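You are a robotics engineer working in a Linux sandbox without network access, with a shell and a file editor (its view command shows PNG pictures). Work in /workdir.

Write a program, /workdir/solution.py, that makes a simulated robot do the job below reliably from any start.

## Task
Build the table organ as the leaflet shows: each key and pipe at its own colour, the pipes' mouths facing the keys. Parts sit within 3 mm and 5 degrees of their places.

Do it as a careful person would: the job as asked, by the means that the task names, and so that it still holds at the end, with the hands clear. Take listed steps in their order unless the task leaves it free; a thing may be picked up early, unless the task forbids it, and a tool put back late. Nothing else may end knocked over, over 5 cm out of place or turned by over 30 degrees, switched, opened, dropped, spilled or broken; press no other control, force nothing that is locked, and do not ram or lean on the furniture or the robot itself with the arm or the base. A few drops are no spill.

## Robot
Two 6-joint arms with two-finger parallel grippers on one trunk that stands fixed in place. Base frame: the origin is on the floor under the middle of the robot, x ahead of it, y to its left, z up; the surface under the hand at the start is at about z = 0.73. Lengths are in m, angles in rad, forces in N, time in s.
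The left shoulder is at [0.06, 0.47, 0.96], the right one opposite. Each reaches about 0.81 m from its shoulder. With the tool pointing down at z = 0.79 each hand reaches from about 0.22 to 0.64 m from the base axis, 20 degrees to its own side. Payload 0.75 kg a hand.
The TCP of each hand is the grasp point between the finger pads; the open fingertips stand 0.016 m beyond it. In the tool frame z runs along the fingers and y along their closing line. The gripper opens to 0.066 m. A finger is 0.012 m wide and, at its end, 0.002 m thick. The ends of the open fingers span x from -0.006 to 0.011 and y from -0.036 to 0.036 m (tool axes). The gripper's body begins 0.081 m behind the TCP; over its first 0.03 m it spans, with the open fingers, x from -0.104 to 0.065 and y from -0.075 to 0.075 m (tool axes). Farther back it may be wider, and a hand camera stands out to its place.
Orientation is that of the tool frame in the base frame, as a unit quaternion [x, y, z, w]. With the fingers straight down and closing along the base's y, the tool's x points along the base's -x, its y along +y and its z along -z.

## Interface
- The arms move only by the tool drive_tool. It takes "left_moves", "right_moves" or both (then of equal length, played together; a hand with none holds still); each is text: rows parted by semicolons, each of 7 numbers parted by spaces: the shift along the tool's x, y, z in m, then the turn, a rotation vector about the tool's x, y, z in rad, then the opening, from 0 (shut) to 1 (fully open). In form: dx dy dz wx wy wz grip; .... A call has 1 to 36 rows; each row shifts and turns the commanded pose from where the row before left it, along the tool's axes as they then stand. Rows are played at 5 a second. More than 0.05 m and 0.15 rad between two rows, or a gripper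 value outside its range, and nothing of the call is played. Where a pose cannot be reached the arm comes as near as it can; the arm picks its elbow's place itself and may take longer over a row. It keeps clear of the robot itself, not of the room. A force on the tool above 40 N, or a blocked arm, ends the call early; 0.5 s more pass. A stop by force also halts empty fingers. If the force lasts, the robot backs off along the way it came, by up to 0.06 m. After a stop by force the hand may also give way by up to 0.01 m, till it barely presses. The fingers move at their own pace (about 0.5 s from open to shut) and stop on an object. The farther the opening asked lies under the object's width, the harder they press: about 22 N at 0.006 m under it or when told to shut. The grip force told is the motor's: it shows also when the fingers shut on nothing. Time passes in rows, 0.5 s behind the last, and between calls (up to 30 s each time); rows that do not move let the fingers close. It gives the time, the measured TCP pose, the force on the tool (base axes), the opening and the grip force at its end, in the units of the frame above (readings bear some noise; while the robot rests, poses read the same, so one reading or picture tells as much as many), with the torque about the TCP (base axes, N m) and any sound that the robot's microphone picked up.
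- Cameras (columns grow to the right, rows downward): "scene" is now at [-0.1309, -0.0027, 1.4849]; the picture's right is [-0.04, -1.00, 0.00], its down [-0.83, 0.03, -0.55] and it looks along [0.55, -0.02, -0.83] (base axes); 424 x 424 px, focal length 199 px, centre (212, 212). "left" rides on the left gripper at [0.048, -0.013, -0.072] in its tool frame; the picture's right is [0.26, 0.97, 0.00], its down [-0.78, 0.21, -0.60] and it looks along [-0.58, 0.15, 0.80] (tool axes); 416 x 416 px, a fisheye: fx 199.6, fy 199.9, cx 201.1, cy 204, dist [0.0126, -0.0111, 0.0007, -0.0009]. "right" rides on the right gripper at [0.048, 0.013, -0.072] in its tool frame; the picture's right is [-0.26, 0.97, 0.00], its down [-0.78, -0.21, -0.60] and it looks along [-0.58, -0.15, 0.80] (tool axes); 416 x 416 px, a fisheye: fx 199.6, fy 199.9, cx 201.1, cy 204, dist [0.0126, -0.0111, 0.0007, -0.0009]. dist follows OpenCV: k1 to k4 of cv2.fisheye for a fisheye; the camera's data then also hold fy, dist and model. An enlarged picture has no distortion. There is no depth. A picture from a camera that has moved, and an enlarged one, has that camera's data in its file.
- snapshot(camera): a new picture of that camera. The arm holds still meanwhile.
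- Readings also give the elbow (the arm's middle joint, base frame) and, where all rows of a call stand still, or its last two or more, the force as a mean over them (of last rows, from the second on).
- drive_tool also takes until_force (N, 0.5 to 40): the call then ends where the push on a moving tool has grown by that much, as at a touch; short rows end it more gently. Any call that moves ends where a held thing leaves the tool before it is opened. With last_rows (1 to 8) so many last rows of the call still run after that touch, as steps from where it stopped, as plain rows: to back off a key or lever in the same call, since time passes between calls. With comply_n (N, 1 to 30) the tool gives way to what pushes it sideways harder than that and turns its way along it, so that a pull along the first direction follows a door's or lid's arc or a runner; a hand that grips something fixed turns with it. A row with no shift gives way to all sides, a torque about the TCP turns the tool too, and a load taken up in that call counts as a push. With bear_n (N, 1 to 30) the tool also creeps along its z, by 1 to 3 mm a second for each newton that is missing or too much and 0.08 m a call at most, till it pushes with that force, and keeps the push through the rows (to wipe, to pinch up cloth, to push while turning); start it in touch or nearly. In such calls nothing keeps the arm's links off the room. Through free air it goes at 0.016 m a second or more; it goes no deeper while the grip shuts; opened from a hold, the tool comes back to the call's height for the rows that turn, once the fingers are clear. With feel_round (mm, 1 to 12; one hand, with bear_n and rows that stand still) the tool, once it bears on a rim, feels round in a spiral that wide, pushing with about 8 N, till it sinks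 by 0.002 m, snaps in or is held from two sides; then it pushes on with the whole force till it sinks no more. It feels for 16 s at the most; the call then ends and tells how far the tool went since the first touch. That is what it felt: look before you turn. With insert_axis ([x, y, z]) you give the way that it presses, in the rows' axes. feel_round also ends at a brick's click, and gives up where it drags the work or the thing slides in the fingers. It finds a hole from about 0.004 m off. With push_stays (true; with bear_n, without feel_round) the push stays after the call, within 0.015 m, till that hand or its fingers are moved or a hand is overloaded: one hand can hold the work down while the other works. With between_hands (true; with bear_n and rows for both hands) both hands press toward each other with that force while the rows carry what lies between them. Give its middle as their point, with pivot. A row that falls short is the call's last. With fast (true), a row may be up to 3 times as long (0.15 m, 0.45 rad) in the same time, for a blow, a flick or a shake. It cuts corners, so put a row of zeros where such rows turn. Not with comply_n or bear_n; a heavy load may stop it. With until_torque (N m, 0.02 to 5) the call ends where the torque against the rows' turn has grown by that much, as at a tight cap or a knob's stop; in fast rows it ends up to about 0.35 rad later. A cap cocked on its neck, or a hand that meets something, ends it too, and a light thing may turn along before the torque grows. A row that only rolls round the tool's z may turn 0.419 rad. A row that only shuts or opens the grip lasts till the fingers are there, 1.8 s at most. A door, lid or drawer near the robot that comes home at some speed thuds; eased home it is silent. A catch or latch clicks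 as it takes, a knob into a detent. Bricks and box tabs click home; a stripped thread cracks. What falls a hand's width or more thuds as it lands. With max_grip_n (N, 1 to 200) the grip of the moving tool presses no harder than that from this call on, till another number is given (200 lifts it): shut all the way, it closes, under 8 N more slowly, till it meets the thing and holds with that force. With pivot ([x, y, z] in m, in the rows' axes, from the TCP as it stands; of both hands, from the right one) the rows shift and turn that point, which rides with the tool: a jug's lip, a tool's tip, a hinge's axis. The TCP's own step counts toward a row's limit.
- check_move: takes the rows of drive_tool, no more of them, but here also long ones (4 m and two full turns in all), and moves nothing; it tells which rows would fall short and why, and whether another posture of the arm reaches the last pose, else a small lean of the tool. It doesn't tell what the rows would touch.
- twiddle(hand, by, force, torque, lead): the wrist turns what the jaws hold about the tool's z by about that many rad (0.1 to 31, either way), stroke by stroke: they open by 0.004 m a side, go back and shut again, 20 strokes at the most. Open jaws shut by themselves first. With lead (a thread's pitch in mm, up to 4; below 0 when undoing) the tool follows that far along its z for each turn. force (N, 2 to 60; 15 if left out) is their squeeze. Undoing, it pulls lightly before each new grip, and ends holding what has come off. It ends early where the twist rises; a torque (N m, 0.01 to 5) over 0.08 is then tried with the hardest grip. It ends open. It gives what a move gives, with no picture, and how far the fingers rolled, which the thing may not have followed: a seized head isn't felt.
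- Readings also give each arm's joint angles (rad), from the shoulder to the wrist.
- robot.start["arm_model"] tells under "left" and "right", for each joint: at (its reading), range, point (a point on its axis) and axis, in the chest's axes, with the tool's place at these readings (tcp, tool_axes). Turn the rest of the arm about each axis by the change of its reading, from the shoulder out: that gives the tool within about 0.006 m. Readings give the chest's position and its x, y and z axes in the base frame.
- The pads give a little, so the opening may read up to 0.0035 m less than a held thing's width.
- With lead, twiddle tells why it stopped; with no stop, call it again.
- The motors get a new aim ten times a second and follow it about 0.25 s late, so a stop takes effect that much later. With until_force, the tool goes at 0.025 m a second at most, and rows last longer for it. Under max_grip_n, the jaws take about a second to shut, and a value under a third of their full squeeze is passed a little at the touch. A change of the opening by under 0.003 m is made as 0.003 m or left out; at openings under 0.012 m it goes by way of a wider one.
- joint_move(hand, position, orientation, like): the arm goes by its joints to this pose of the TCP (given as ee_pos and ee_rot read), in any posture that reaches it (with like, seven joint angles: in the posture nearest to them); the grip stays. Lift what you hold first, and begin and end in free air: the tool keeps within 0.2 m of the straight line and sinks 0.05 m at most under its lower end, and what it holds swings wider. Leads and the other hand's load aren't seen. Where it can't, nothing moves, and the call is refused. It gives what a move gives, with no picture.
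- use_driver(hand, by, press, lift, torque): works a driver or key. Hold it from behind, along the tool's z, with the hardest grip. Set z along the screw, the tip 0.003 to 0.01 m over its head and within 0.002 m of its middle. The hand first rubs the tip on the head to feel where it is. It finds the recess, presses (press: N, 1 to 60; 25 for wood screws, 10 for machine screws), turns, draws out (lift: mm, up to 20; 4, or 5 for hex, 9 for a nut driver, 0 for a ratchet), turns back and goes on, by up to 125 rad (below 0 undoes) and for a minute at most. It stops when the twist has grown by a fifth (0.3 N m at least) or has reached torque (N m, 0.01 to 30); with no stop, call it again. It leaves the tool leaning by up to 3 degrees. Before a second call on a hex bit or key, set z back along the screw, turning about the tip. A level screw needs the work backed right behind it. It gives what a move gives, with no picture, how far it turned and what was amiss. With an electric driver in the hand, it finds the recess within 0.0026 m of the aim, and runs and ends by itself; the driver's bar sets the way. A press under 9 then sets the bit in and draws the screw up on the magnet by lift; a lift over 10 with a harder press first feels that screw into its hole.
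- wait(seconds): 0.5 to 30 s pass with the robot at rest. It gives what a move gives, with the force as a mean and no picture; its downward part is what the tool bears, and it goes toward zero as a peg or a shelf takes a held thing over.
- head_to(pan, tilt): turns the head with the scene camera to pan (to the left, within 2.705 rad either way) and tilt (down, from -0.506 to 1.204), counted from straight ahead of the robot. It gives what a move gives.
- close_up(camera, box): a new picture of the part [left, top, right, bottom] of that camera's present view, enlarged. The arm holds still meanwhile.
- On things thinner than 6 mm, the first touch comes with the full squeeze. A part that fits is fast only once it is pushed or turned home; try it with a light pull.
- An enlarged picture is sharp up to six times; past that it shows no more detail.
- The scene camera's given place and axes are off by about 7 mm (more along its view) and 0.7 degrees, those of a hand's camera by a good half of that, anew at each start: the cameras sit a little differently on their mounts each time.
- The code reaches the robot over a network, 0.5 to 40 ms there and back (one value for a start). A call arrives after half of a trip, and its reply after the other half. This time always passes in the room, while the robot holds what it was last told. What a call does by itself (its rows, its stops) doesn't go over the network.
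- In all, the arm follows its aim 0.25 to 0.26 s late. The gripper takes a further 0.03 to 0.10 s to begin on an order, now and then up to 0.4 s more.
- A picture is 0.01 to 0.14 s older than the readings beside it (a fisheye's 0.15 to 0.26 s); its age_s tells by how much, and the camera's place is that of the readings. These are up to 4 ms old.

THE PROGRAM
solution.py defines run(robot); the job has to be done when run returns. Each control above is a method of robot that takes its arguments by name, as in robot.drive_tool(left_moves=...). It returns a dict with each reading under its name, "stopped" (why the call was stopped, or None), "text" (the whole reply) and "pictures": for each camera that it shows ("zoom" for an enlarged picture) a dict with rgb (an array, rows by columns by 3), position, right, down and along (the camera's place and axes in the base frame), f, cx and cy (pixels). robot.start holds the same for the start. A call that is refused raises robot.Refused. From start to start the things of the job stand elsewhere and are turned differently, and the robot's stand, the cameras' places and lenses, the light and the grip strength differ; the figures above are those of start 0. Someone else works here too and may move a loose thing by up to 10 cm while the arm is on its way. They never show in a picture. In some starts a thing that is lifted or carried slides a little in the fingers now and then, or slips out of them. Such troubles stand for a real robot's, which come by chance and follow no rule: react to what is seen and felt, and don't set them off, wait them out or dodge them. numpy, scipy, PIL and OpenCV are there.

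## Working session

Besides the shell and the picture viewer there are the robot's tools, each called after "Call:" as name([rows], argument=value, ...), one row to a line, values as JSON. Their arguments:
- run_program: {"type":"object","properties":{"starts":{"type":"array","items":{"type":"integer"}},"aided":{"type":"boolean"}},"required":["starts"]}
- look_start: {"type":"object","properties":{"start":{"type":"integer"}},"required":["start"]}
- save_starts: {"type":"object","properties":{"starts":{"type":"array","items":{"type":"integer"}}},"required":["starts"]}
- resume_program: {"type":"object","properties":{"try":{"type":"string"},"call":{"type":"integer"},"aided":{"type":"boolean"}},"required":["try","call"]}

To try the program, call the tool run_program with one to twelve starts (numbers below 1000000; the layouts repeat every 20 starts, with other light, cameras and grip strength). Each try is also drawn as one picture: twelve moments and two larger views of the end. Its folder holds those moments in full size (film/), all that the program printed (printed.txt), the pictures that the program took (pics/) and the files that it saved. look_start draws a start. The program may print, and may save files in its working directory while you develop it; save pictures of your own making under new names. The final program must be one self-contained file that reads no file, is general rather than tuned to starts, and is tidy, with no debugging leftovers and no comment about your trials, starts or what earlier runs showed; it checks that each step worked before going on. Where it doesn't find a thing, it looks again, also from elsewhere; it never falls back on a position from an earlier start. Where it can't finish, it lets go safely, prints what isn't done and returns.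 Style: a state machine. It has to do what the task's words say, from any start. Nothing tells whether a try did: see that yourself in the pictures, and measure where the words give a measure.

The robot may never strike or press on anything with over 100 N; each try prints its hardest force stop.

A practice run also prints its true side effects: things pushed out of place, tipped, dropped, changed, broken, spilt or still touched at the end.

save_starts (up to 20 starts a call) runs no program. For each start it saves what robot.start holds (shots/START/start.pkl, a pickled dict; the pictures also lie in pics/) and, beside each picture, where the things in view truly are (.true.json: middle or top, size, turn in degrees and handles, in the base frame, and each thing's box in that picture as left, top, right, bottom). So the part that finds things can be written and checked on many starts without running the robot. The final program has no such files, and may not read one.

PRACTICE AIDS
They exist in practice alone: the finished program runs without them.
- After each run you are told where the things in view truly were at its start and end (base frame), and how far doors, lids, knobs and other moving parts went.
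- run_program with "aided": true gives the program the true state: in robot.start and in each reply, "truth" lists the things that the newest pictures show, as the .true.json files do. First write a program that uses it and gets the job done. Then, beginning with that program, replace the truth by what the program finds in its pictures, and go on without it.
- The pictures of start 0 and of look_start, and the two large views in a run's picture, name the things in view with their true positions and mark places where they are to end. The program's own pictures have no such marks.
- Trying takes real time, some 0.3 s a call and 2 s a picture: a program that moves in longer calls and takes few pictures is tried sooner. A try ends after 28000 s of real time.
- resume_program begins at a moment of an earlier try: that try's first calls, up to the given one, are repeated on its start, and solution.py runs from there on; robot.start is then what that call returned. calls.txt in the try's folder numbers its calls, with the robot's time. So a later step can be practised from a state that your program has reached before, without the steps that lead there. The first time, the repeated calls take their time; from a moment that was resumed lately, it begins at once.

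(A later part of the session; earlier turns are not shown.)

View /workdir/tmp/show.png

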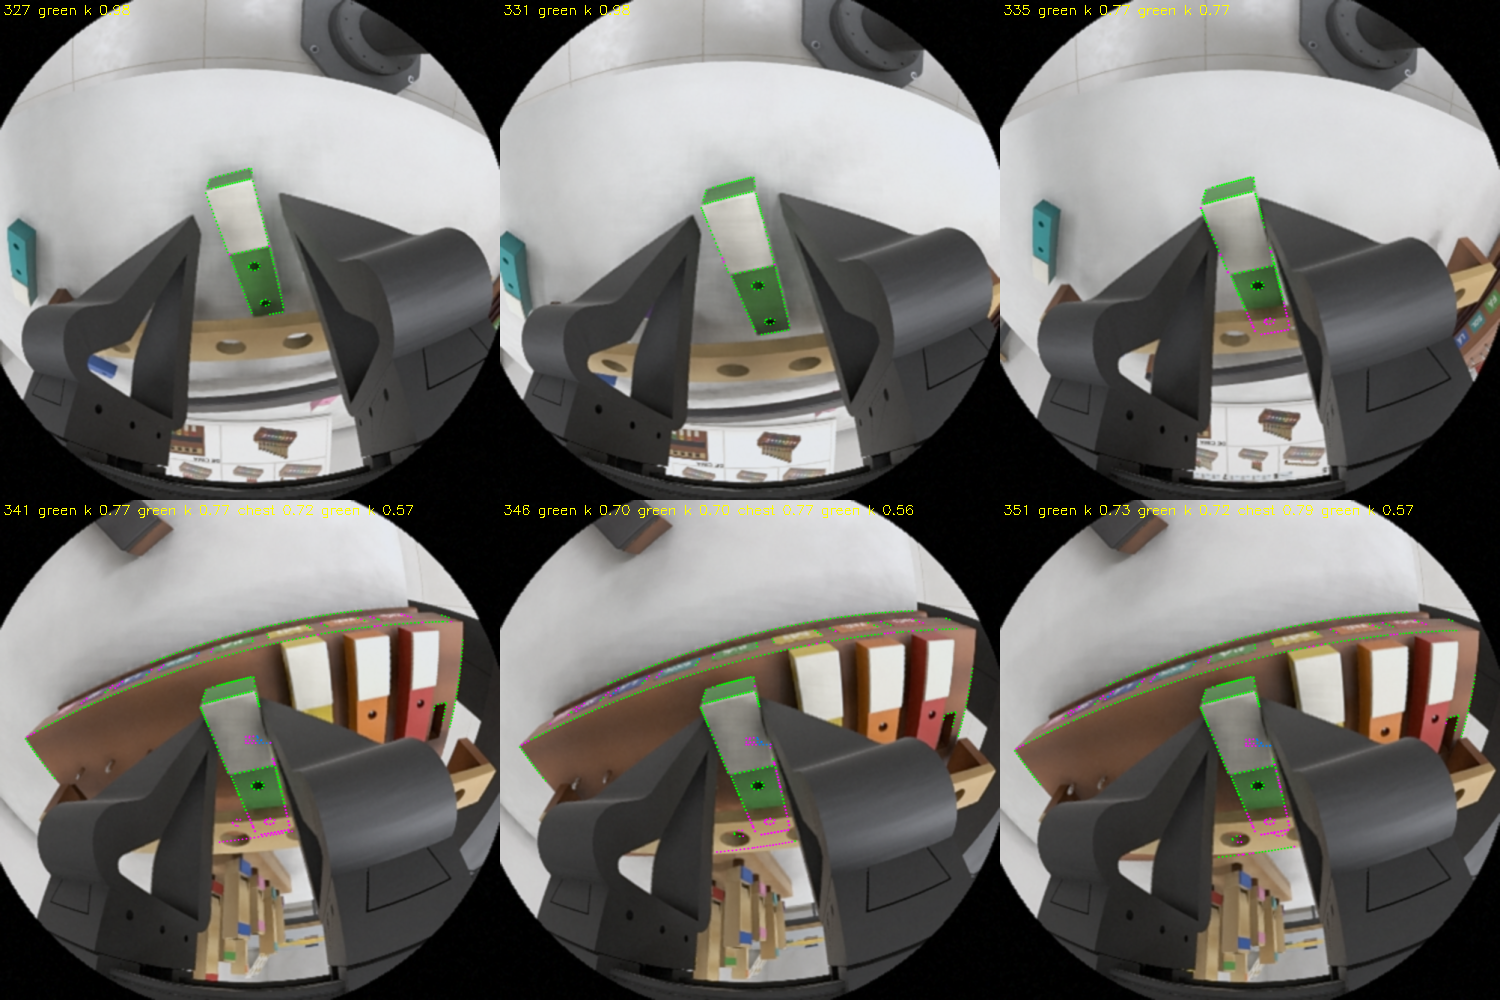

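```bash
cd /workdir && cat parts/70_skills.py
```

```text
# ---------------------------------------------------------------- skills

CALIBRATION_VIEWS = 4
ALIGNED = {"key": 0.8 * MM, "bridge": 0.6 * MM, "pipe": 0.9 * MM}
MOST_STEPS = 10
EMPTY_GRIP = 0.006
PAD_GIVE = 0.001
CAUGHT = {"key": 0.004, "bridge": 0.004, "pipe": 0.009}
FEELS = {"key": 0, "bridge": 2, "pipe": 0}
SEATED = {"key": spread((0.6, 0.6, 0.3), (0.2, 0.3, 1.2)), "bridge": spread((0.5, 0.5, 0.3), (0.2, 0.05, 0.15)),
          "pipe": spread(0.4, (0.7, 0.7, 4))}
STUCK = {"key": spread((3, 3, 6), (8, 3, 6)), "bridge": spread((3, 3, 6), (0.2, 1.5, 1)), "pipe": spread((2, 2, 12), (2, 2, 15))}
MOST_OFF, MOST_TURNED = 2 * MM, 3 * DEG
CLEAR_VIEW = 60


def in_place(part, D):
    """Whether a part at D in the chest's frame is in its place. D is None for a part that wasn't seen."""
    if D is None:
        return False
    home, points = part.home_near(D), np.vstack([part.feet, part.surface.mean(0)])
    return np.linalg.norm(apply(D, points) - apply(home, points), axis=1).max() < MOST_OFF and apart(home, D)[1] < MOST_TURNED


def leaning(part, D):
    """Whether a part at D in the chest's frame is a pipe that stands in its holes, if not quite as it should."""
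    distance, angle = apart(part.homes[0], D)
    return part.kind == "pipe" and distance < CAUGHT["pipe"] and angle < 8 * DEG


class Worker:
    """What the robot can do, each step checked by its cameras and readings."""

    def __init__(self, robot):
        self.robot = robot
        self.scene = Scene(robot)
        self.planner = Planner(self.scene)
        self.trying = None

    def shun(self):
        """Makes the grasp that was being tried less attractive, so that in time another one is chosen."""
        if self.trying:
            self.trying.cost += 2.5
        self.trying = None

    def travel(self, arm, goal):
        arm.follow(self.planner.route(arm, goal))

    def park(self, arm):
        goal = posture_for(arm.side, [pose(DOWN, np.array(PARKING) * (1, -SIDES[arm.side], 1))])[1][0]
        if np.abs(arm.q - goal).max() > 0.15:
            self.travel(arm, goal)

    def calibrate(self):
        """Finds the hand cameras' mounts, the joints' offsets and the head camera's error from views of the chest."""
        scene, chest, sights = self.scene, self.scene.chest, []
        _, before = scene.sight_chest()
        for arm in scene.arms:
            pictures = [self.robot.start["pictures"][arm.side]]
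            for q in self.planner.calibration_postures(arm):
                if sum(sight[0] is arm for sight in sights) == CALIBRATION_VIEWS:
                    break
                self.travel(arm, q)
                view = scene.hand_view(arm)
                view.cov = spread(9, 2.8)
                pictures.append(view.picture)
                fit = scene.measure(view, chest, ON_TABLE, least=0.65)
                if fit:
                    sights.append((arm, arm.read, inv(view.T) @ fit.T, fit.cov))
                    scene.fit_offsets(sights)
            scene.fit_mount(arm, pictures)
            self.park(arm)
        view, fit = scene.sight_chest()
        if apart(before.T, fit.T)[0] > 0.004 or any(sum(s[0] is arm for s in sights) < 2 for arm in scene.arms):
            raise Trouble("the chest has moved or wasn't seen well enough")
        scene.fit_offsets(sights, (view.read, inv(view.T) @ fit.T, fit.cov))

    def look_at(self, target, tilt, distance, swings=(0, -45, 45, -90, 90)):
        """A picture of a point from a hand's camera, or None if neither gets there."""
        for swing, arm in product(swings, self.scene.by_distance(target)):
            q = self.planner.viewpoint(arm, target, tilt, distance, swing=swing)
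            if q is not None:
                self.park(self.scene.other(arm))
                self.travel(arm, q)
                return self.scene.hand_view(arm)
        return None

    def look_around(self):
        """Searches with the hands' cameras for what the head's hasn't found: the stand from several sides, then the table."""
        scene = self.scene
        looks = [(np.array([x, y, TABLE]), 15, 0.25) for y in (-0.4, -0.13, 0.13, 0.4) for x in (0.33, 0.56)]
        if scene.stand.T is not None and any(p.T is None and p.kind == "pipe" for p in scene.parts):
            looks = [(apply(scene.stand.T, 0.12 * Z), 30, 0.22, [swing]) for swing in (0, -50, 50)] + looks
        for look in looks:
            view = scene.missing() and self.look_at(*look)
            if view:
                scene.search(view)

    def close_on(self, hold, part, cov, least=0.5):
        """From the stand-off, steers the fingers round a thing by sight and grips it. Gives the tool's pose on it."""
        arm, scene, grasp = hold.arm, self.scene, hold.grasp.T
        way = None
        for distance in (0.016, 0.0, 0.0, 0.0):
            view = scene.hand_view(arm)
            grasp = inv(scene.identify(view, part, cov)) @ grasp
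            fit = scene.measure(view, part, cov, least=least)
            if not fit:
                raise Gone(f"the {part.name} isn't where it was")
            scene.put(part, fit.T)
            goal = part.T @ grasp
            off = inv(arm.T) @ goal
            if way is not None and np.abs(apply(off, FINGERTIP) - FINGERTIP).max() < 1.6 * MM:
                break
            if np.abs(off[:2, 3]).max() > 0.03 or apart(arm.T, goal)[1] > 15 * DEG:
                raise Trouble(f"the {part.name} has moved")
            way = arm.way_between(backed(goal, distance), goal) if way is None else way
            part.handled = True
            arm.approach(backed(goal, distance), goal[:3, 2], way)
        tool = arm.T
        arm.grip(0)
        if part.unsure:
            scene.reconsider(part, part.width_support(grasp[:3, 1], arm.width + PAD_GIVE))
        if not -4 * MM < arm.width - hold.grasp.width < 3.5 * MM:
            arm.grip(hold.grasp.width + hold.gap)
            raise Trouble(f"the fingers missed the {part.name}")
        return inv(part.T) @ tool

    def take(self, hold, part, cov, least=0.5):
        hold.arm.grasp = self.close_on(hold, part, cov, least)
        hold.arm.part, hold.arm.planned = part, hold.grasp
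        part.not_at.clear()

    def check_hold(self, arm, view=None):
        """Measures how the part sits in the hand."""
        scene, part, view = self.scene, arm.part, view or self.scene.hand_view(arm)
        if arm.width < EMPTY_GRIP:
            raise Trouble(f"the {part.name} has left the hand")
        arm.grasp = between(arm.grasp, part.squared(arm.grasp), 0.5 if arm.planned.leans else 1)
        part.T, best = arm.T @ inv(arm.grasp), None
        scene.identify(view, part, carried(IN_HAND, inv(arm.grasp)), in_hand=True)
        for cov in (IN_HAND, SLIPPED):
            fit = scene.measure(view, part, carried(cov, inv(arm.grasp)), least=0.36, in_hand=True, fewest=12)
            best = fit if fit and (not best or fit.score > 1.15 * best.score) else best
            if best and best.share > 0.85:
                break
        if not best:
            raise Trouble(f"the {part.name} isn't in the hand as it should be")
        part.T, arm.grasp = best.T, inv(best.T) @ arm.T
        return best

    def reach_for(self, hold):
        arm, self.trying = hold.arm, hold.grasp
        self.park(self.scene.other(arm))
        self.travel(arm, hold.qs[1])
        arm.grip(hold.grasp.width + hold.gap)

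    def pick(self, hold, part):
        arm = hold.arm
        self.reach_for(hold)
        try:
            self.take(hold, part, upright(ON_TABLE, part.T))
        except Gone:
            self.scene.rule_out(self.scene.hand_view(arm), part)
            raise
        arm.glide(raised(arm.T, lift_for(part)), pace=0.007)
        if part.long:
            self.check_ends(arm)
        self.check_hold(arm)

    def check_ends(self, arm):
        """Where along its length a long part is held. Only the head's camera sees both its ends."""
        part = arm.part
        view = self.scene.head_view(apply(part.T, 1.6 * part.feet))
        fit = self.scene.measure(view, part, HAND_ERROR)
        along = (inv(part.T) @ fit.T)[0, 3] if fit else 0
        if abs(along) > 0.012:
            arm.grasp = shift(-along) @ arm.grasp

    def let_go(self, hold):
        arm = hold.arm
        arm.part = None
        arm.grip(arm.width + hold.gap)
        arm.glide(backed(arm.T, hold.stand_off), pace=0.01)

    def pull_chest(self, start, end):
        """Slides the chest over the table."""
        arm, chest = start.arm, self.scene.chest
        self.reach_for(start)
        grasp = self.close_on(start, chest, ON_TABLE)
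        arm.glide(end.T @ inv(start.T) @ arm.T, pace=0.004)
        self.scene.put(chest, levelled(arm.T @ inv(grasp), TABLE + CHEST_HEIGHT * MM))
        self.let_go(end)

    def hand_over(self, giving, taking):
        giver, taker, part, self.trying = giving.arm, taking.arm, giving.arm.part, taking.grasp
        self.travel(giver, giving.qs[0])
        self.check_hold(giver)
        if apart(part.T, giving.T)[1] > 45 * DEG:
            raise Trouble(f"the {part.name} is held the wrong way round")
        taker.grip(taking.grasp.width + taking.gap)
        self.travel(taker, taker.solve(backed(part.T @ taking.grasp.T, taking.stand_off), taking.qs[1]))
        self.take(taking, part, spread(3, 2))
        self.let_go(giving)
        self.check_hold(taker)
        self.park(giver)

    def sight_over_chest(self, arm):
        """The held part's pose in the chest's frame, from the hand's camera and the head's."""
        scene, part, chest = self.scene, arm.part, self.scene.chest
        above, far = scene.sight_chest(apply(part.T, part.surface))
        scene.put(chest, levelled(far.T, TABLE + CHEST_HEIGHT * MM))
        scene.identify(above, part, HAND_ERROR)
        view = scene.hand_view(arm)
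        held, near = self.check_hold(arm, view), scene.measure(view, chest, JUST_SEEN)
        D = inv(near.T if near else chest.T) @ held.T
        cov = held.cov + FIT_FLOOR + (carried(near.cov, D) if near else carried(HAND_ERROR, inv(view.T) @ held.T))
        unseen = np.linalg.inv(held.info + np.linalg.inv(carried(SLIPPED, inv(arm.grasp))))
        second = scene.measure(above, part, 2 * cov + unseen + spread(0.7, 0.2), far.T @ D, in_hand=True)
        if second and second.surprise < 30:
            info = widened(second.info, carried(far.cov, D) + FIT_FLOOR)
            xi = np.linalg.solve(np.linalg.inv(cov) + info, info @ to_twist(inv(far.T @ D) @ second.T))
            D, part.T = D @ from_twist(xi), part.T @ from_twist(held.cov @ np.linalg.solve(cov, xi))
            arm.grasp = inv(part.T) @ arm.T
        return D

    def place(self, hold):
        """Lines the held part up over its place, sets it in and lets go."""
        arm, part, chest, self.trying = hold.arm, hold.arm.part, self.scene.chest, hold.arm.planned
        home = inv(chest.T) @ hold.T

        def tool_for(D, height):
            return part.T @ inv(D) @ raised(home, height) @ arm.grasp

        self.park(self.scene.other(arm))
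        self.travel(arm, hold.qs[2])
        way = arm.way_between(raised(hold.T @ arm.grasp, part.depth + 0.005), hold.T @ arm.grasp)
        for step in range(MOST_STEPS):
            D = self.sight_over_chest(arm)
            if apart(home, D)[1] > 25 * DEG:
                raise Trouble(f"the {part.name} is held the wrong way round")
            miss = apply(D, part.feet) - apply(home, part.feet)
            aligned = np.abs(miss[:, :2]).max() < ALIGNED[part.kind] * (1 + step / MOST_STEPS)
            if step and aligned and miss[:, 2].max() < part.depth + 0.008:
                break
            arm.approach(tool_for(D, part.depth + (0.005 if step else 0.009)), -Z, way)
        else:
            raise Trouble(f"the {part.name} can't be lined up")
        arm.glide(tool_for(D, -0.002), pace=0.003, way=way)
        for feels_left in range(FEELS[part.kind], -1, -1):
            D = self.sight_over_chest(arm)
            if (apply(D, part.feet) - apply(home, part.feet))[:, 2].max() < CAUGHT[part.kind]:
                break
            if not feels_left:
                raise Trouble(f"the {part.name} doesn't go in")
            arm.feel_in()
        self.let_go(hold)
        part.T = chest.T @ D

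    def straighten(self, hold, pipe):
        """Grips a pipe that leans in its holes, sets it upright and lets go."""
        arm = hold.arm
        self.reach_for(hold)
        self.take(hold, pipe, ON_TABLE, least=0.33)
        for moves_left in range(3, -1, -1):
            D = self.sight_over_chest(arm)
            if not leaning(pipe, D):
                raise Trouble(f"the {pipe.name} has to be set in anew")
            if not moves_left or in_place(pipe, D) and tilt_of(D) < 0.5 * DEG:
                break
            arm.glide(pipe.T @ inv(D) @ raised(pipe.homes[0], -0.001) @ arm.grasp, pace=0.002)
        self.let_go(hold)
        pipe.T = self.scene.chest.T @ D

    def set_down(self, arm, keep_clear):
        """Puts the held part on a free spot of the table."""
        part = arm.part
        self.park(self.scene.other(arm))
        hold = self.planner.resting_place(arm, keep_clear)
        if not hold:
            self.let_down(arm)
            raise Trouble(f"there is no free spot for the {part.name}")
        self.travel(arm, hold.qs[2])
        arm.step(hold.qs[2])
        arm.glide(raised(hold.T, -0.002) @ arm.grasp, pace=0.005)
        self.let_go(hold)
        part.T = hold.T

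    def let_down(self, arm):
        """Lowers the held part onto whatever is under it and lets go."""
        obstacles, points, drop = self.scene.obstacles(arm, arm.part), arm.points(), 0.0
        while obstacles.clearance(apply(raised(arm.T, -drop), points)) > 0.003 and arm.nearby(raised(arm.T, -drop - 0.003), arm.q):
            drop += 0.003
        arm.glide(raised(arm.T, -drop), pace=0.005)
        arm.part = None
        self.withdraw(arm)

    def withdraw(self, arm):
        """Takes a hand clear of whatever it is near: straight up with a load, else straight back."""
        if self.scene.obstacles(arm, arm.part).clearance(apply(arm.T, arm.points())) > 0.025:
            return
        if not arm.part:
            arm.grip(max(arm.opening, arm.width + RELEASE_GAPS[-1]))
        goals = [raised(arm.T, share * (arm.part.depth + 0.035)) if arm.part else backed(arm.T, share * 0.04) for share in (1, 0.6, 0.3)]
        for goal in [goal for goal in goals if arm.nearby(goal, arm.q)][:1]:
            arm.glide(goal, pace=0.005)

    def near_view(self, part):
        """A picture of a part's front from a hand's camera."""
        for arm in self.scene.arms:
            self.park(arm)
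        lookout = self.planner.lookout(part)
        if not lookout:
            raise Trouble(f"no hand's camera gets to the {part.name}")
        self.travel(*lookout)
        return self.scene.hand_view(lookout[0])

    def examine(self, part):
        """Looks at an unsure part from near by, for as long as that leaves fewer ways in which it may lie."""
        ways = np.inf
        while part.unsure and len(part.likely_poses()) < ways:
            ways = len(part.likely_poses())
            self.scene.identify(self.near_view(part), part, upright(ON_TABLE, part.T))

    def find_on_chest(self, view, part):
        """How clearly a view shows a part in its place or stuck near it, and its pose in the chest's frame or None."""
        scene = self.scene
        base = scene.measure(view, scene.chest, ON_TABLE)
        if not base:
            return 0, None
        scene.identify(view, part, ON_TABLE)
        home = part.home_near(inv(scene.chest.T) @ part.T)
        if apart(scene.chest.T @ home, part.T)[1] > 45 * DEG:
            return np.inf, inv(scene.chest.T) @ part.T
        seated, stuck = (scene.measure(view, part, cov[part.kind] + carried(base.cov, home), base.T @ home, 0.6, in_hand=True)
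                         for cov in (SEATED, STUCK))
        fit = seated if seated and (not stuck or stuck.score < 1.25 * seated.score) else stuck
        return (fit.score, inv(base.T) @ fit.T) if fit else (0, None)

    def confirm(self, part, clarity, D):
        """A part's pose on the chest as the head's camera found it or, where that leaves doubt, as a clearer view does."""
        if part.unsure or clarity < CLEAR_VIEW and not in_place(part, D):
            clarity, D = max((clarity, D), self.find_on_chest(self.near_view(part), part), key=lambda sighting: sighting[0])
        return D
```

```bash
cd /workdir && grep -n "class Boxes" -A75 parts/10_geometry.py; cat parts/25_things.py; cat dev/todo.py
```

```text
112:class Boxes:
113-    """A set of oriented boxes: poses of their middles and half sizes."""
114-
115-    def __init__(self, poses=(), halves=()):
116-        self.T = np.array(poses, float).reshape(-1, 4, 4)
117-        self.half = np.array(halves, float).reshape(-1, 3)
118-
119-    @staticmethod
120-    def of(*corners):
121-        lo, hi = np.array(corners, float).transpose(1, 0, 2)
122-        return Boxes([pose(p=c) for c in (lo + hi) / 2], np.abs(hi - lo) / 2)
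123-
124-    def __add__(self, other):
125-        return Boxes(np.concatenate([self.T, other.T]), np.concatenate([self.half, other.half]))
126-
127-    def moved(self, T):
128-        return Boxes(T @ self.T, self.half)
129-
130-    def grown(self, margin):
131-        return Boxes(self.T, self.half + margin)
132-
133-    def local(self, points):
134-        return (points[None] - self.T[:, None, :3, 3]) @ self.T[:, :3, :3]
135-
136-    def only(self, keep):
137-        return Boxes(self.T[keep], self.half[keep])
138-
139-    def distances(self, point):
140-        return np.linalg.norm(np.maximum(np.abs(self.local(point[None])[:, 0]) - self.half, 0), axis=1)
141-
142-    def clearance(self, points, limit=0.05):
143-        """The least distance from the points to the boxes (negative inside), up to limit."""
144-        lo, hi = points.min(0), points.max(0)
145-        reach = np.einsum("nij,nj->ni", np.abs(self.T[:, :3, :3]), self.half) + limit
146-        close = self.only(((self.T[:, :3, 3] + reach > lo) & (self.T[:, :3, 3] - reach < hi)).all(1))
147-        if not len(close.T):
148-            return limit
149-        d = np.abs(close.local(points)) - close.half[:, None]
150-        deepest = d.max(2).min()
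151-        if deepest <= 0 or deepest > limit:
152-            return min(deepest, limit)
153-        return min(limit, np.sqrt((np.maximum(d, 0) ** 2).sum(2).min()))
154-
155-    def hide(self, points):
156-        """Which points the boxes hide from the origin."""
157-        if not len(self.T):
158-            return np.zeros(len(points), bool)
159-        eye = self.local(np.zeros((1, 3)))
160-        ray = self.local(points) - eye
161-        ray[np.abs(ray) < 1e-9] = 1e-9
162-        a, b = (-self.half[:, None] - eye) / ray, (self.half[:, None] - eye) / ray
163-        enter, leave = np.minimum(a, b).max(2), np.maximum(a, b).min(2)
164-        return ((enter < leave) & (enter < 1) & (leave > 0)).any(0)
165-
166-    def surface(self, step):
167-        """Points on the boxes' faces."""
168-        out = []
169-        for T, half in zip(self.T, self.half):
170-            ticks = [np.linspace(-1, 1, int(np.ceil(2 * h / step)) + 1) for h in half]
171-            grid = np.stack(np.meshgrid(*ticks), -1).reshape(-1, 3)
172-            out.append(apply(T, grid[np.abs(grid).max(1) > 0.999] * half))
173-        return np.vstack(out)
SURE = 0.3
LEANS = (-12, 12, -24, 24)


class Grasp:
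    """A tool pose in a part's frame, the part's width between the fingers, and how awkward the hold is.

    A grasp that leans off the part's faces holds it askew, somewhere between itself and the grasp square.
    """

    def __init__(self, T, width, cost=0.0):
        self.T, self.width, self.cost, self.square = T, width, cost, self
        self.body = apply(T, -0.1 * Z)

    @property
    def leans(self):
        return self.square is not self


def grasps_on(spots, axis, width, approach, tilts, leans=()):
    """Grasps that close along an axis, or lean off it, with the fingertips as deep as the spots (mm, with a cost)."""
    found = []
    for (spot, cost), tilt, closing in product(spots, tilts, (axis, -axis)):
        for lean in (0, *leans):
            turn = Rotation.from_rotvec(np.cross(axis, approach) * lean * DEG) * Rotation.from_rotvec(axis * tilt * DEG)
            y, z = turn.apply([closing, approach])
            R = np.column_stack([np.cross(y, z), y, z])
            corner = 5.2 * abs(np.sin(tilt * DEG)) + 0.3 * width * abs(np.sin(lean * DEG))
            T = pose(R, (spot - corner * approach) * MM - R @ FINGERTIP)
            found.append(Grasp(T, width * MM, cost + (tilt / 70) ** 2 + abs(lean) / 8))
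            if lean:
                found[-1].square = found[-2].square
    return found


class Rest:
    """A way to rest, and the patch of paint (at mark, in mm) by which the thing is then found."""

    def __init__(self, R, height, paint, mark, axis=None, length=0):
        self.T, self.paint, self.mark = pose(R, Z * height * MM), paint, np.array(mark) * MM
        self.axis, self.length = axis, length * MM


class Front:
    """The face that tells a part from its look-alike turns: points on it (mm) have a paint where other faces are plain."""

    def __init__(self, points, normal, paint, plain):
        self.points, self.normal, self.paint, self.plain = np.array(list(points)) * MM, normal, PAINT[paint], PAINT[plain]

    def facing(self, T, cover):
        """How squarely a camera sees each point, with the part at T in its frame."""
        rays = apply(T, self.points)
        return -rays @ T[:3, :3] @ self.normal / np.linalg.norm(rays, axis=1) * ~cover.hide(rays)

    def support(self, view, T, cover):
        """From 1 where a picture shows the paint at all the points, to -1 where it shows them plain."""
        rays = apply(T, self.points)
        uv, gloom = view.project(rays), np.interp(np.linalg.norm(rays, axis=1), *HAND_SHADOW)
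        tones = view.sample(view.tones, uv[None])[0]
        painted, plain = (likeness(tones, paint, view.ceiling, gloom=gloom) for paint in (self.paint, self.plain))
        support = np.mean((painted - plain) * (self.facing(T, cover) > 0.25) * view.covers(uv))
        return support if abs(support) > SURE / 2 else 0.0


class Thing:
    """Something on the table. T is its pose in the base frame, or None while that isn't known.

    rests are the ways in which it is laid out, falls those in which it may land. Once it has been lost
    from sight after being handled, it may lie in any of its look-alike turns, the twins, and support
    tells how much speaks for each. not_at are the poses at which it seemed to be, but couldn't be taken.
    """

    def __init__(self, name, shape, rests, falls=()):
        self.name, self.shape, self.rests, self.falls = name, shape, rests, list(falls)
        self.surface = shape.boxes.surface(0.015)
        self.long = np.ptp(self.surface[:, 0]) > 0.3
        self.T, self.handled, self.twins, self.support, self.not_at = None, False, [np.eye(4)], np.ones(1), []

    @property
    def unsure(self):
        return len(self.twins) > 1 and self.support[0] < SURE

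    def likely_poses(self):
        return [self.T @ turn for turn, support in zip(self.twins, self.support) if support >= self.support[0]]

    def width_support(self, line, width):
        """-1 for each twin that isn't that wide along a line, if there is one that is."""
        wrong = np.array([abs(2 * np.abs(line @ turn[:3, :3]) @ self.shape.boxes.half[0] - width) > 0.003 for turn in self.twins])
        return -1.0 * (wrong & ~wrong.all())

    def boxes(self):
        return Boxes() if self.T is None else self.shape.boxes.moved(self.T)

    def extent(self, T):
        points = apply(T, self.surface)
        return np.array([points.min(0), points.max(0)])


class Part(Thing):
    """A thing with a home (in the chest's frame), which its feet enter straight down over depth.

    seat is its pose on the chest once it is built in. spare grasps serve when it has fallen over.
    core is a point midway between each pair of faces that the fingers may grip.
    """

    def __init__(self, kind, name, shape, rests, falls, home, depth, feet, grasps, spare, core, front, turns=()):
        super().__init__(name, shape, rests, falls)
        self.core, self.front = np.array(core) * MM, front
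        self.twins += [pose(R, self.core - R @ self.core) for R in turns]
        self.kind, self.depth, self.feet, self.grasps, self.spare = kind, depth * MM, np.array(feet) * MM, grasps, spare
        self.square = [g for g in grasps if not g.leans]
        self.homes = [flat(*np.array(home) * MM, yaw) for yaw in ((0, np.pi) if kind == "bridge" else (0,))]
        self.seat, self.step = None, 0

    def home_near(self, D):
        return min(self.homes, key=lambda home: apart(home, D)[1])

    def locks(self, other):
        """Whether this part, once seated, keeps the hands from lifting another out."""
        return self.name == "key rail" and other.kind == "key" or self.kind == "pipe" and other.kind == "bridge"

    def squared(self, T):
        """The tool pose T on this part as the flat pads make it: square to two faces, with the part in their middle."""
        line, tip = max((X, Y, Z, -X, -Y, -Z), key=lambda axis: axis @ T[:3, 1]), apply(T, FINGERTIP)
        R = Rotation.align_vectors([line], [T[:3, 1]])[0].as_matrix() @ T[:3, :3]
        return pose(R, tip + line * (line @ (self.core - tip)) - R @ FINGERTIP)


def make_chest():
    return Thing("chest", chest_shape(), [Rest(np.eye(3), CHEST_HEIGHT, "teak", (0, 0, -8), X, 360)])


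def wall_grasps():
    """Grasps of the chest by the wall between a slot and the end beside it."""
    spots = [((side * (SLOT_X + 11.7), y, -7), 0) for side in (-1, 1) for y in (RAIL_Y, RACK_Y)]
    return grasps_on(spots, X, 10.6, -Z, (0, -15, 15, -30, 30))


def make_stand():
    return Thing("pipe stand", stand_shape(), [Rest(np.eye(3), 0, "oak", (0, 0, 30), X, 230)])


def camera_height(grasp):
    return apply(grasp.T, CAMERA_MOUNTS["left"][:3, 3] * (1, 0, 1))[2]


def make_key(i):
    """From a grasp that holds the hand's camera low, little but the key's end is seen."""
    colour, tilts, along = COLOURS[i], (0, -12, 12, -24, 24, -34, 34, -44, 44), (-32, -14, 10, 32)
    grasps = grasps_on([((0, y, 4.5), abs(y) / 200) for y in along], X, 20, -Z, tilts, LEANS)
    for end in (-1, 1):
        grasps += grasps_on([((0, 32 * end, 4.5), 0.2)], X, 20, -Z, (-54 * end, -64 * end))
    for grasp in grasps:
        grasp.cost += max(0, 2 - camera_height(grasp) / 0.03) ** 2
    grasps = [grasp for grasp in grasps if camera_height(grasp.square) > 0.028]
    spare = grasps_on([((0, y, 11), 0) for y in along], X, 20, Z, tilts[:7], LEANS)
    for side in (-1, 1):
        spare += grasps_on([((-5 * side, y, 7), 0) for y in (-28, 10, 32)], Z, 15, -side * X, tilts[:7], LEANS)
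    rests = [Rest(np.eye(3), 0, colour, (0, y, 11), Y, length) for y, length in ((17, 55), (8, 80))]
    falls = [Rest(Ry(side * 90 * DEG), 10, colour, (-6 * side, 0, 7), Y, 88) for side in (-1, 1)]
    falls.append(Rest(Ry(np.pi), 15.5, colour, (0, 0, 3), Y, 88))
    front = Front(product((-5, 0, 5), range(-38, -15, 5), [16]), Z, "ivory", colour)
    turns = [Ry(roll * DEG) @ Rz(end * DEG) for roll in (0, 180, -90, 90) for end in (0, 180)]
    return Part("key", colour + " key", key_shape(colour), rests, falls, (NOTE_X[i], KEY_Y, 0), 12,
                [(0, 2, 0), (0, 32, 0)], grasps, spare, (0, 0, 7.3), front, turns[1:])


def make_bridge(name, paint, legs, height, y, **finish):
    tilts, along = (0, -15, 15, -30, 30, -42, 42, -52, 52), (0, -36, 36, -72, 72)
    grasps = grasps_on([((x, 0, legs - 4), (x / 80) ** 2) for x in along], Y, 32, -Z, tilts, LEANS)
    spare = grasps_on([((x, 0, height - 2.5), (x / 80) ** 2) for x in along], Y, 32, Z, tilts[:5], LEANS)
    for side in (-1, 1):
        spots = [((x, -4 * side, (legs + height) / 2), (x / 80) ** 2) for x in along]
        spare += grasps_on(spots, Z, height - legs, -side * Y, tilts[:5], LEANS)
    rests = [Rest(np.eye(3), 0, paint, (0, 0, height - 2), X, 328)]
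    falls = [Rest(Rx(side * 90 * DEG), 16, paint, (0, 6 * side, height - 4), X, 328) for side in (-1, 1)]
    falls.append(Rest(Rx(np.pi), height, paint, (0, 0, legs + 2), X, 304))
    front = Front(product(range(-144, 145, 36), [0], [height]), Z, paint, paint)
    return Part("bridge", name, bridge_shape(paint, legs, height, **finish), rests, falls, (0, y, -10), 10,
                [-SLOT_X * X, SLOT_X * X], grasps, spare, (0, 0, (legs + height) / 2), front)


def make_pipe(i):
    colour, width, height = COLOURS[i], PIPE_WIDTHS[i], PIPE_HEIGHTS[i]
    tilts = (0, -20, 20, -35, 35, -50, 50, -65, 65, -80, 80)
    spots = [((0, 0, height - d), d / 200) for d in (20, 40, 62)]
    grasps = grasps_on(spots, X, width, -Z, tilts) + grasps_on(spots, Y, width, -Z, tilts)
    for side in (-1, 1):
        shallow = [((0, -4.5 * side, height - d), 0.3) for d in (20, 40)]
        grasps += grasps_on(shallow, X, width, -Z, side * np.array([50, 65, 80]))
    spare = []
    for axis, approach in ((X, Y), (X, -Y), (Y, X), (Y, -X)):
        spots = [(z * Z + (width / 2 - 6) * approach, 0) for z in (75, height / 2 + 23, height - 20)]
        spare += grasps_on(spots, axis, width, approach, tilts[:5], LEANS)
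    rests = [Rest(np.eye(3), 6, colour, (0, -width / 2, height - 11), None, width)]
    falls = [Rest(Rx(90 * DEG) @ Rz(k * 90 * DEG), width / 2, "pine", (0, 0, height / 2 + 23), Z, height - 46) for k in range(4)]
    front = Front(product((-4, 0, 4), [-width / 2], (53, 59, height - 13, height - 9)), -Y, colour, "pine")
    return Part("pipe", colour + " pipe", pipe_shape(colour, width, height), rests, falls, (NOTE_X[i], RACK_Y, -10), 40,
                [(0, 0, 0), (0, 0, 30)], grasps, spare, (0, 0, 0), front, [Rz(k * 90 * DEG) for k in (1, 2, 3)])


def make_parts():
    """All parts, in the leaflet's order and numbered by its steps."""
    rail = make_bridge("key rail", "black", 27, 37, RAIL_Y, rounding=0.45)
    rack = make_bridge("pipe rack", "pine", 32, 40, RACK_Y, hole=15.8)
    keys, pipes = [make_key(i) for i in range(8)], [make_pipe(i) for i in range(8)]
    steps = keys[:4], keys[4:], [rail], [rack], pipes[:4], pipes[4:]
    for number, step in enumerate(steps):
        for part in step:
            part.step = number
    return sum(steps, [])
TODO=range(18)
```

```bash
cd /workdir && cat mock.py; cat mall.sh; nproc
```

```text
# kinematic stand-in for the robot: python mock.py [-v] [slip=p] [move=p] layout[:seed]...
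exec(open('f2.py').read().split("if __name__")[0])
import io,contextlib,traceback
FRICTION=FRICTION*0; FRICTION_PER_LOAD=FRICTION*0; SAG_PER_LOAD=FRICTION*0; READING_STEP=0
OPT=dict(slip=0.,move=0.,lean=.1,jam=.05,noise=1.)
class Mock:
    class Refused(Exception): pass
    def __init__(s,n,seed):
        Mock.now=s; s.n=n; s.rng=np.random.default_rng(seed*100+n); w=world(n); s.W=w.scene; s.start=w.robot.start; s.calls=0; s.hits={}; s.events=[]
        s.q={a:np.array(s.start[a+'_joint angles'])[JOINTS] for a in SIDES}; s.w={a:.066 for a in SIDES}; s.held={a:None for a in SIDES}
        s.T={t.name:t for t in [s.W.chest,s.W.stand]+s.W.parts}; s.moved=False; s.order=[]
        for p in s.W.parts:
            while p.T is None: s.scatter(p,np.array([.4,-.35]),.1,True)
    def ev(s,t): s.events.append(t); print('   ## %d %s'%(s.calls,t))
    def reply(s,stopped=None):
        s.calls+=1; r={'stopped':stopped,'text':''}
        for a in SIDES: r[a+'_joint angles']=np.insert(s.q[a],2,0); r[a+'_gripper_width']=s.w[a]
        return r
    def others(s,*but): return sum((t.boxes() for t in s.T.values() if t not in but),DECK)
    def scatter(s,p,xy,sd,rest=False):
        for k in range(3000):
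            r=p.rests[0] if rest or p.kind!='pipe' and s.rng.random()<.35 else p.falls[s.rng.integers(len(p.falls))]
            yaw=yaw_of(p.T)+s.rng.normal(0,.3+k/300) if p.T is not None and p.kind=='bridge' else s.rng.uniform(-4,4)
            T=flat(*xy+s.rng.normal(0,sd*(1+k/100),2),TABLE,yaw)@r.T@shift(*-p.surface.mean(0)*(r.axis is Z)); P=apply(T,p.surface)
            if P[:,0].min()>.25 and P[:,0].max()<.72 and np.abs(P[:,1]).max()<.55 and s.others(p).clearance(P)>.002 and p.shape.boxes.moved(T).clearance(apply(s.W.chest.T,s.W.chest.surface))>0: p.T=T; return
    def setq(s,a,q):
        s.q[a]=q; T=tool_at(a,q); h=s.held[a]; o='left' if a=='right' else 'right'
        if h and h[0].name=='chest':
            c=h[0]; hd=apply(h[1],FINGERTIP); st=(apply(T,FINGERTIP)-apply(c.T,hd))*[1,1,0]; s.W.put(c,trailed(c.T,hd,st))
        elif h: h[0].T=T@inv(h[1])
        mine=[h[0]] if h else []; pts=np.vstack([HAND_POINTS,finger_points(s.w[a])])
        for t in s.T.values():
            if t in mine or t.T is None: continue
            d=min(t.boxes().clearance(apply(T,pts),.01),t.boxes().clearance(np.linspace(*chain(a,q)[:2],11),.06)-LIMB_RADIUS)
            if t.name=='chest' and s.w[a]<.0185 and not h and abs(s.w[a]-.0176)<.001: d+=.012
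            if h and h[0].name!='chest' and t.name not in('chest','pipe stand','pipe rack'): d=min(d,t.boxes().clearance(apply(h[0].T,h[0].surface),.01))
            if d<-.002: s.hit(a,t.name,d)
        d=arm_room(a,q,pts,arm_boxes(o,s.q[o],s.w[o])+FIXTURES+DECK,.01)
        if d<-.002: s.hit(a,'robot',d)
    def hit(s,a,n,d):
        k=(a,n,s.calls//10)
        if k not in s.hits: s.ev('HIT %s %s %.0f'%(a,n,d*1e3))
        s.hits[k]=d
    def slip(s,a):
        h=s.held[a]
        if h and h[0].name!='chest' and not all(s.held.values()) and h[0].T[2,3]>.77 and s.rng.random()<OPT['slip'] and sum('slip' in e for e in s.events)<3:
            s.held[a]=None; s.w[a]=0.; s.scatter(h[0],apply(h[0].T,h[0].surface).mean(0)[:2],.025); s.ev('slip '+h[0].name); print('      lies at',apply(h[0].T,h[0].surface).mean(0).round(3),'in chest',apply(inv(s.W.chest.T)@h[0].T,h[0].surface).mean(0).round(3),'axes',h[0].T[:3,:3].T.round(1).tolist()); return 'left the tool'
    def joint_move(s,hand,position,orientation,like):
        a,b=s.q[hand],np.array(like)[JOINTS]
        if not s.moved and s.rng.random()<OPT['move'] and np.abs(a-b).max()>.3:
            c=[t for t in s.T.values() if getattr(t,'seat',None) is None and getattr(t,'kind','')!='pipe' and t is not s.W.stand and not any(h and h[0] is t for h in s.held.values()) and not s.W.riders(t)]
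            for k in range(200 if c else 0):
                t=c[s.rng.integers(len(c))]; T=shift(*s.rng.uniform(-.07,.07,2))@t.T@flat(0,0,0,s.rng.normal(0,.2)); P=apply(T,t.surface)
                if P[:,0].min()>.25 and P[:,0].max()<.74 and (s.others(t)+sum((arm_boxes(x,s.q[x],.066) for x in SIDES),arm_boxes(hand,b,.066))).clearance(P)>.012: t.T=T; s.moved=True; s.ev('moved '+t.name); break
        for t in np.linspace(0,1,int(np.abs(b-a).max()/.08)+2)[1:]: s.setq(hand,a+t*(b-a))
        return s.reply(s.slip(hand))
    def drive_tool(s,**k):
        (a,txt),=k.items(); a=a[:-6]; T=tool_at(a,s.q[a]); rows=[np.array(r.split(),float) for r in txt.split(';')]
        if len(rows)>36 or any(np.linalg.norm(r[:3])>.05 or np.linalg.norm(r[3:6])>.15 for r in rows): raise s.Refused('rows')
        for r in rows:
            T=T@from_twist(r[:6]); qs=postures(a,T)
            if np.abs(r[:6]).max()>1e-5: s.setq(a,min(qs,key=lambda q:np.abs(q-s.q[a]).sum()))
            s.fingers(a,r[6]*FULL_OPENING)
        return s.reply(s.slip(a) if len(rows)>2 else None)
    def fingers(s,a,w):
        T=tool_at(a,s.q[a]); h=s.held[a]
        if h and w>s.w[a]:
            s.held[a]=None; s.w[a]=w; p=h[0]
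            if p.name=='chest' or any(x and x[0] is p for x in s.held.values()): return
            D=inv(s.W.chest.T)@p.T; H=p.home_near(D); m=apply(D,p.feet)-apply(H,p.feet)
            if np.abs(m[:,:2]).max()<.0025 and m[:,2].max()<.009 and apart(D,H)[1]<.2:
                p.seat=H@pose(Rx(2.2*DEG)) if p.kind=='pipe' and s.rng.random()<OPT['lean'] else H; p.T=s.W.chest.T@p.seat; s.order.append(s.W.parts.index(p)); return
            for r in p.rests*(p.kind!='pipe')+p.falls:
                F=p.T@inv(r.T)
                if tilt_of(F)<30*DEG and apply(p.T,p.surface)[:,2].min()<TABLE+.006: p.T=levelled(F,TABLE)@r.T; return
            s.scatter(p,p.T[:2,3],.02); s.ev('let fall '+p.name)
        elif not h:
            if w<s.w[a]-1e-4 and w<.005:
                pad=apply(T,FINGERTIP-Z*.003)
                for t in s.W.parts+[s.W.chest]:
                    i=t.boxes().distances(pad).argmin()
                    if t.boxes().distances(pad)[i]<.004:
                        g=inv(t.T)@T
                        if t.name=='chest': s.w[a]=.0104
                        else:
                            g=t.squared(g); t.seat=None; ax=np.abs(g[:3,1]).argmax(); s.w[a]=(.0145 if t.kind=='key' and ax==2 else 2*t.shape.boxes.half[0][ax])-.001; g=g@from_twist(s.rng.normal(0,[.0007,0,.0012,0,.02,0])*OPT['noise']); t.T=T@inv(g)
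                        s.held[a]=(t,g); return
            s.w[a]=w
    def wait(s,seconds): return s.reply()
    def head_to(s,**k): return s.reply()
def _hand(sc,arm):
    arm.settle(); sc.robot.calls+=1; v=copy(sc.lens[arm.side]); v.T=arm.T@arm.mount; v.cov=HAND_ERROR; return v
def _aim(sc):
    sc.lens={k:View(p,sc.white[k]) for k,p in sc.robot.start['pictures'].items()}; v=sc.head=copy(sc.lens['scene'])
    v.T=v.read=pose(np.array([[0,-1,0],[-np.sin(.9),0,-np.cos(.9)],[np.cos(.9),0,-np.sin(.9)]]).T,v.T[:3,3]); v.focal=v.focal*3.3; v.centre=np.array([636.,300.]); v.image=np.zeros((600,1272,1),'u1'); v.cov=spread(1.5,.15)
def _measure(sc,view,thing,cov,T=None,least=.5,in_hand=False,fewest=20):
    R=sc.robot; T=thing.T if T is None else T; true=R.T[thing.name].T; seen=inv(view.T)@T; cov=cov if in_hand else cov+carried(view.cov,seen)
    if getattr(thing,'kind','')=='bridge': true=min((true,true@pose(Rz(np.pi))),key=lambda A:apart(A,T)[1])
    share=.95; cover=sc.cover(view,thing); shape=sc.shape_of(thing); best=min(thing.twins,key=lambda w:apart(true@w,T)[1])
    if not np.allclose(best,np.eye(4)): true=true@best; share=.75
    line=Outline(view,shape,inv(view.T)@true,cover); n=(line.inner!=line.outer).sum(); xi=to_twist(inv(T)@true); S=np.linalg.inv(cov+spread(1,.4))
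    if n<21 or xi@S@xi>30: return None
    J=edge_jacobian(view,line,inv(view.T)@true)*np.sqrt(line.weight)[:,None]
    return Fit(true@from_twist(R.rng.normal(0,[.00015]*3+[.0005]*3)),J.T@J,true,np.linalg.inv(cov+1e-14*np.eye(6)),int(n*share),n)
def _find(sc,view,thing,fallen=False):
    T=sc.robot.T[thing.name].T
    if tilt_of(T)>.5 and not fallen: return None
    if tilt_of(T)>.5 and len(thing.twins)>1 and sc.robot.rng.random()<.6:
        ok=[T@w for w in thing.twins if abs((T@w)[2,2]-T[2,2])<.1 or (T@w)[2,2]<.5 and thing.kind=='key']; T=ok[sc.robot.rng.integers(len(ok))]
    f=_measure(sc,view,thing,ROUGHLY,T)
    if f: f.share=.9
    return f
def _offsets(sc,sights,head=None):
    if head: sc.calibrated=True; sc.chest.T=sc.robot.W.chest.T.copy()
def _count(sc,*a): sc.robot.calls+=1; return sc.head
Scene.hand_view=_hand; Scene.aim_head=_aim; Scene.head_view=_count; Scene.overview=_count; Scene.measure=_measure; Scene.find=_find; Scene.fit_offsets=_offsets; Scene.fit_mount=lambda *a:None
def _clutter(sc,v): sc.clutter=Boxes.of(((.78,-.6,TABLE),(.9,.6,1.)))
Scene.mark_clutter=_clutter
def _table(sc,v): sc.table=np.array([(.29,-.7),(.72,.52)] if sc.robot.n in(9,10) else [(.275,-.68),(.72,.61)])
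Scene.mark_table=_table; Scene.mark_deck=lambda *a:None
def _support(f,view,T,cover):
    R=Mock.now; name=next(p.name for p in R.job.scene.parts if p.front is f); rays=apply(T,f.points)
    s=np.mean((f.facing(T,cover)>.25)*view.covers(view.project(rays)))*(.8 if apart(view.T@T,R.T[name].T)[1]<.7 else -.8)
    return s if abs(s)>SURE/2 else 0.
Front.support=_support
def _wrap(cls,name,after):
    old=getattr(cls,name)
    def new(*a,**k):
        r=old(*a,**k); after(r,*a,**k); return r
    setattr(cls,name,new)
def _desc(h): g=h.grasp.T; return '%s tip%s z%s q%s gap%.0f cost%.2f'%(h.arm.side,(apply(g,FINGERTIP)*1e3).round(0),g[:3,2].round(1),h.qs[0].round(1),h.gap*1e3,h.cost)
_wrap(Planner,'first_hold',lambda h,s,p,*a:print('[%d] %s:'%(s.scene.robot.calls,p.name),_desc(h)))
_wrap(Planner,'next_holds',lambda hs,s,a:(print('  next',' | '.join(_desc(h) for h in hs)),s.scene.robot.events.append('swap') if len(hs)==2 else 0))
_wrap(Planner,'pull',lambda r,s:r and s.scene.robot.ev('pull %s'%((r[1].T-r[0].T)[:2,3]*1e3).round(0)))
_wrap(Worker,'examine',lambda r,w,p:len(p.support)>1 and print('  examined',p.name,p.support.round(1)))
_wrap(Worker,'set_down',lambda r,w,a,k:w.robot.ev('aside'))
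_wrap(Job,'count',lambda r,j,t:isinstance(t,(Trouble,str)) or traceback.print_exc(file=sys.stdout))
def trial(n,seed,verbose):
    R=Mock(n,seed); t=time.time(); buf=io.StringIO()
    with contextlib.redirect_stdout(buf):
        try: J=R.job=Job(R); J.run()
        except Exception: traceback.print_exc(file=sys.stdout)
    txt=buf.getvalue(); open('tmp/mock_%d_%d.txt'%(n,seed),'w').write(txt)
    bad=[p.name for p in R.W.parts if p.seat is None or not in_place(p,p.seat)]; E=R.events
    from collections import Counter
    print('%d:%d'%(n,seed),'OK' if not bad else 'FAIL %s'%bad[:3],'calls',R.calls,'%.0fs'%(time.time()-t),'swaps',E.count('swap'),'aside',E.count('aside'),[e for e in E if e not in('swap','aside')][:8],
          dict(Counter(l[9:60] for l in txt.splitlines() if l.startswith('Setback') and not any(w in l for w in('left the tool',"pipe doesn't sit")))),'TRACEBACK'*('Traceback' in txt),flush=True)
    if verbose: print(txt)
    return R,J
if __name__=='__main__':
    for a in sys.argv[1:]:
        if '=' in a: OPT[a.split('=')[0]]=float(a.split('=')[1])
        elif a!='-v': trial(int(a.split(':')[0]),int((a+':0').split(':')[1]),'-v' in sys.argv)
#!/bin/bash
# mall.sh seed [opts]: all layouts in the mock
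cd /workdir; export OMP_NUM_THREADS=1; s=$1; shift
python mock.py "$@" $(for n in 9 0 4 7 10 1 2 3 5 6; do echo $n:$s; done) > tmp/ma.txt 2>&1 &
python mock.py "$@" $(for n in 11 12 16 14 18 8 13 15 17 19; do echo $n:$s; done) > tmp/mb.txt 2>&1; wait
cat tmp/ma.txt tmp/mb.txt | sed "s/can't be taken to its place as it is h[a-z]*/NOWAY/g; s/pull \[[^]]*\]/pull/g" | cut -c1-250
2
```

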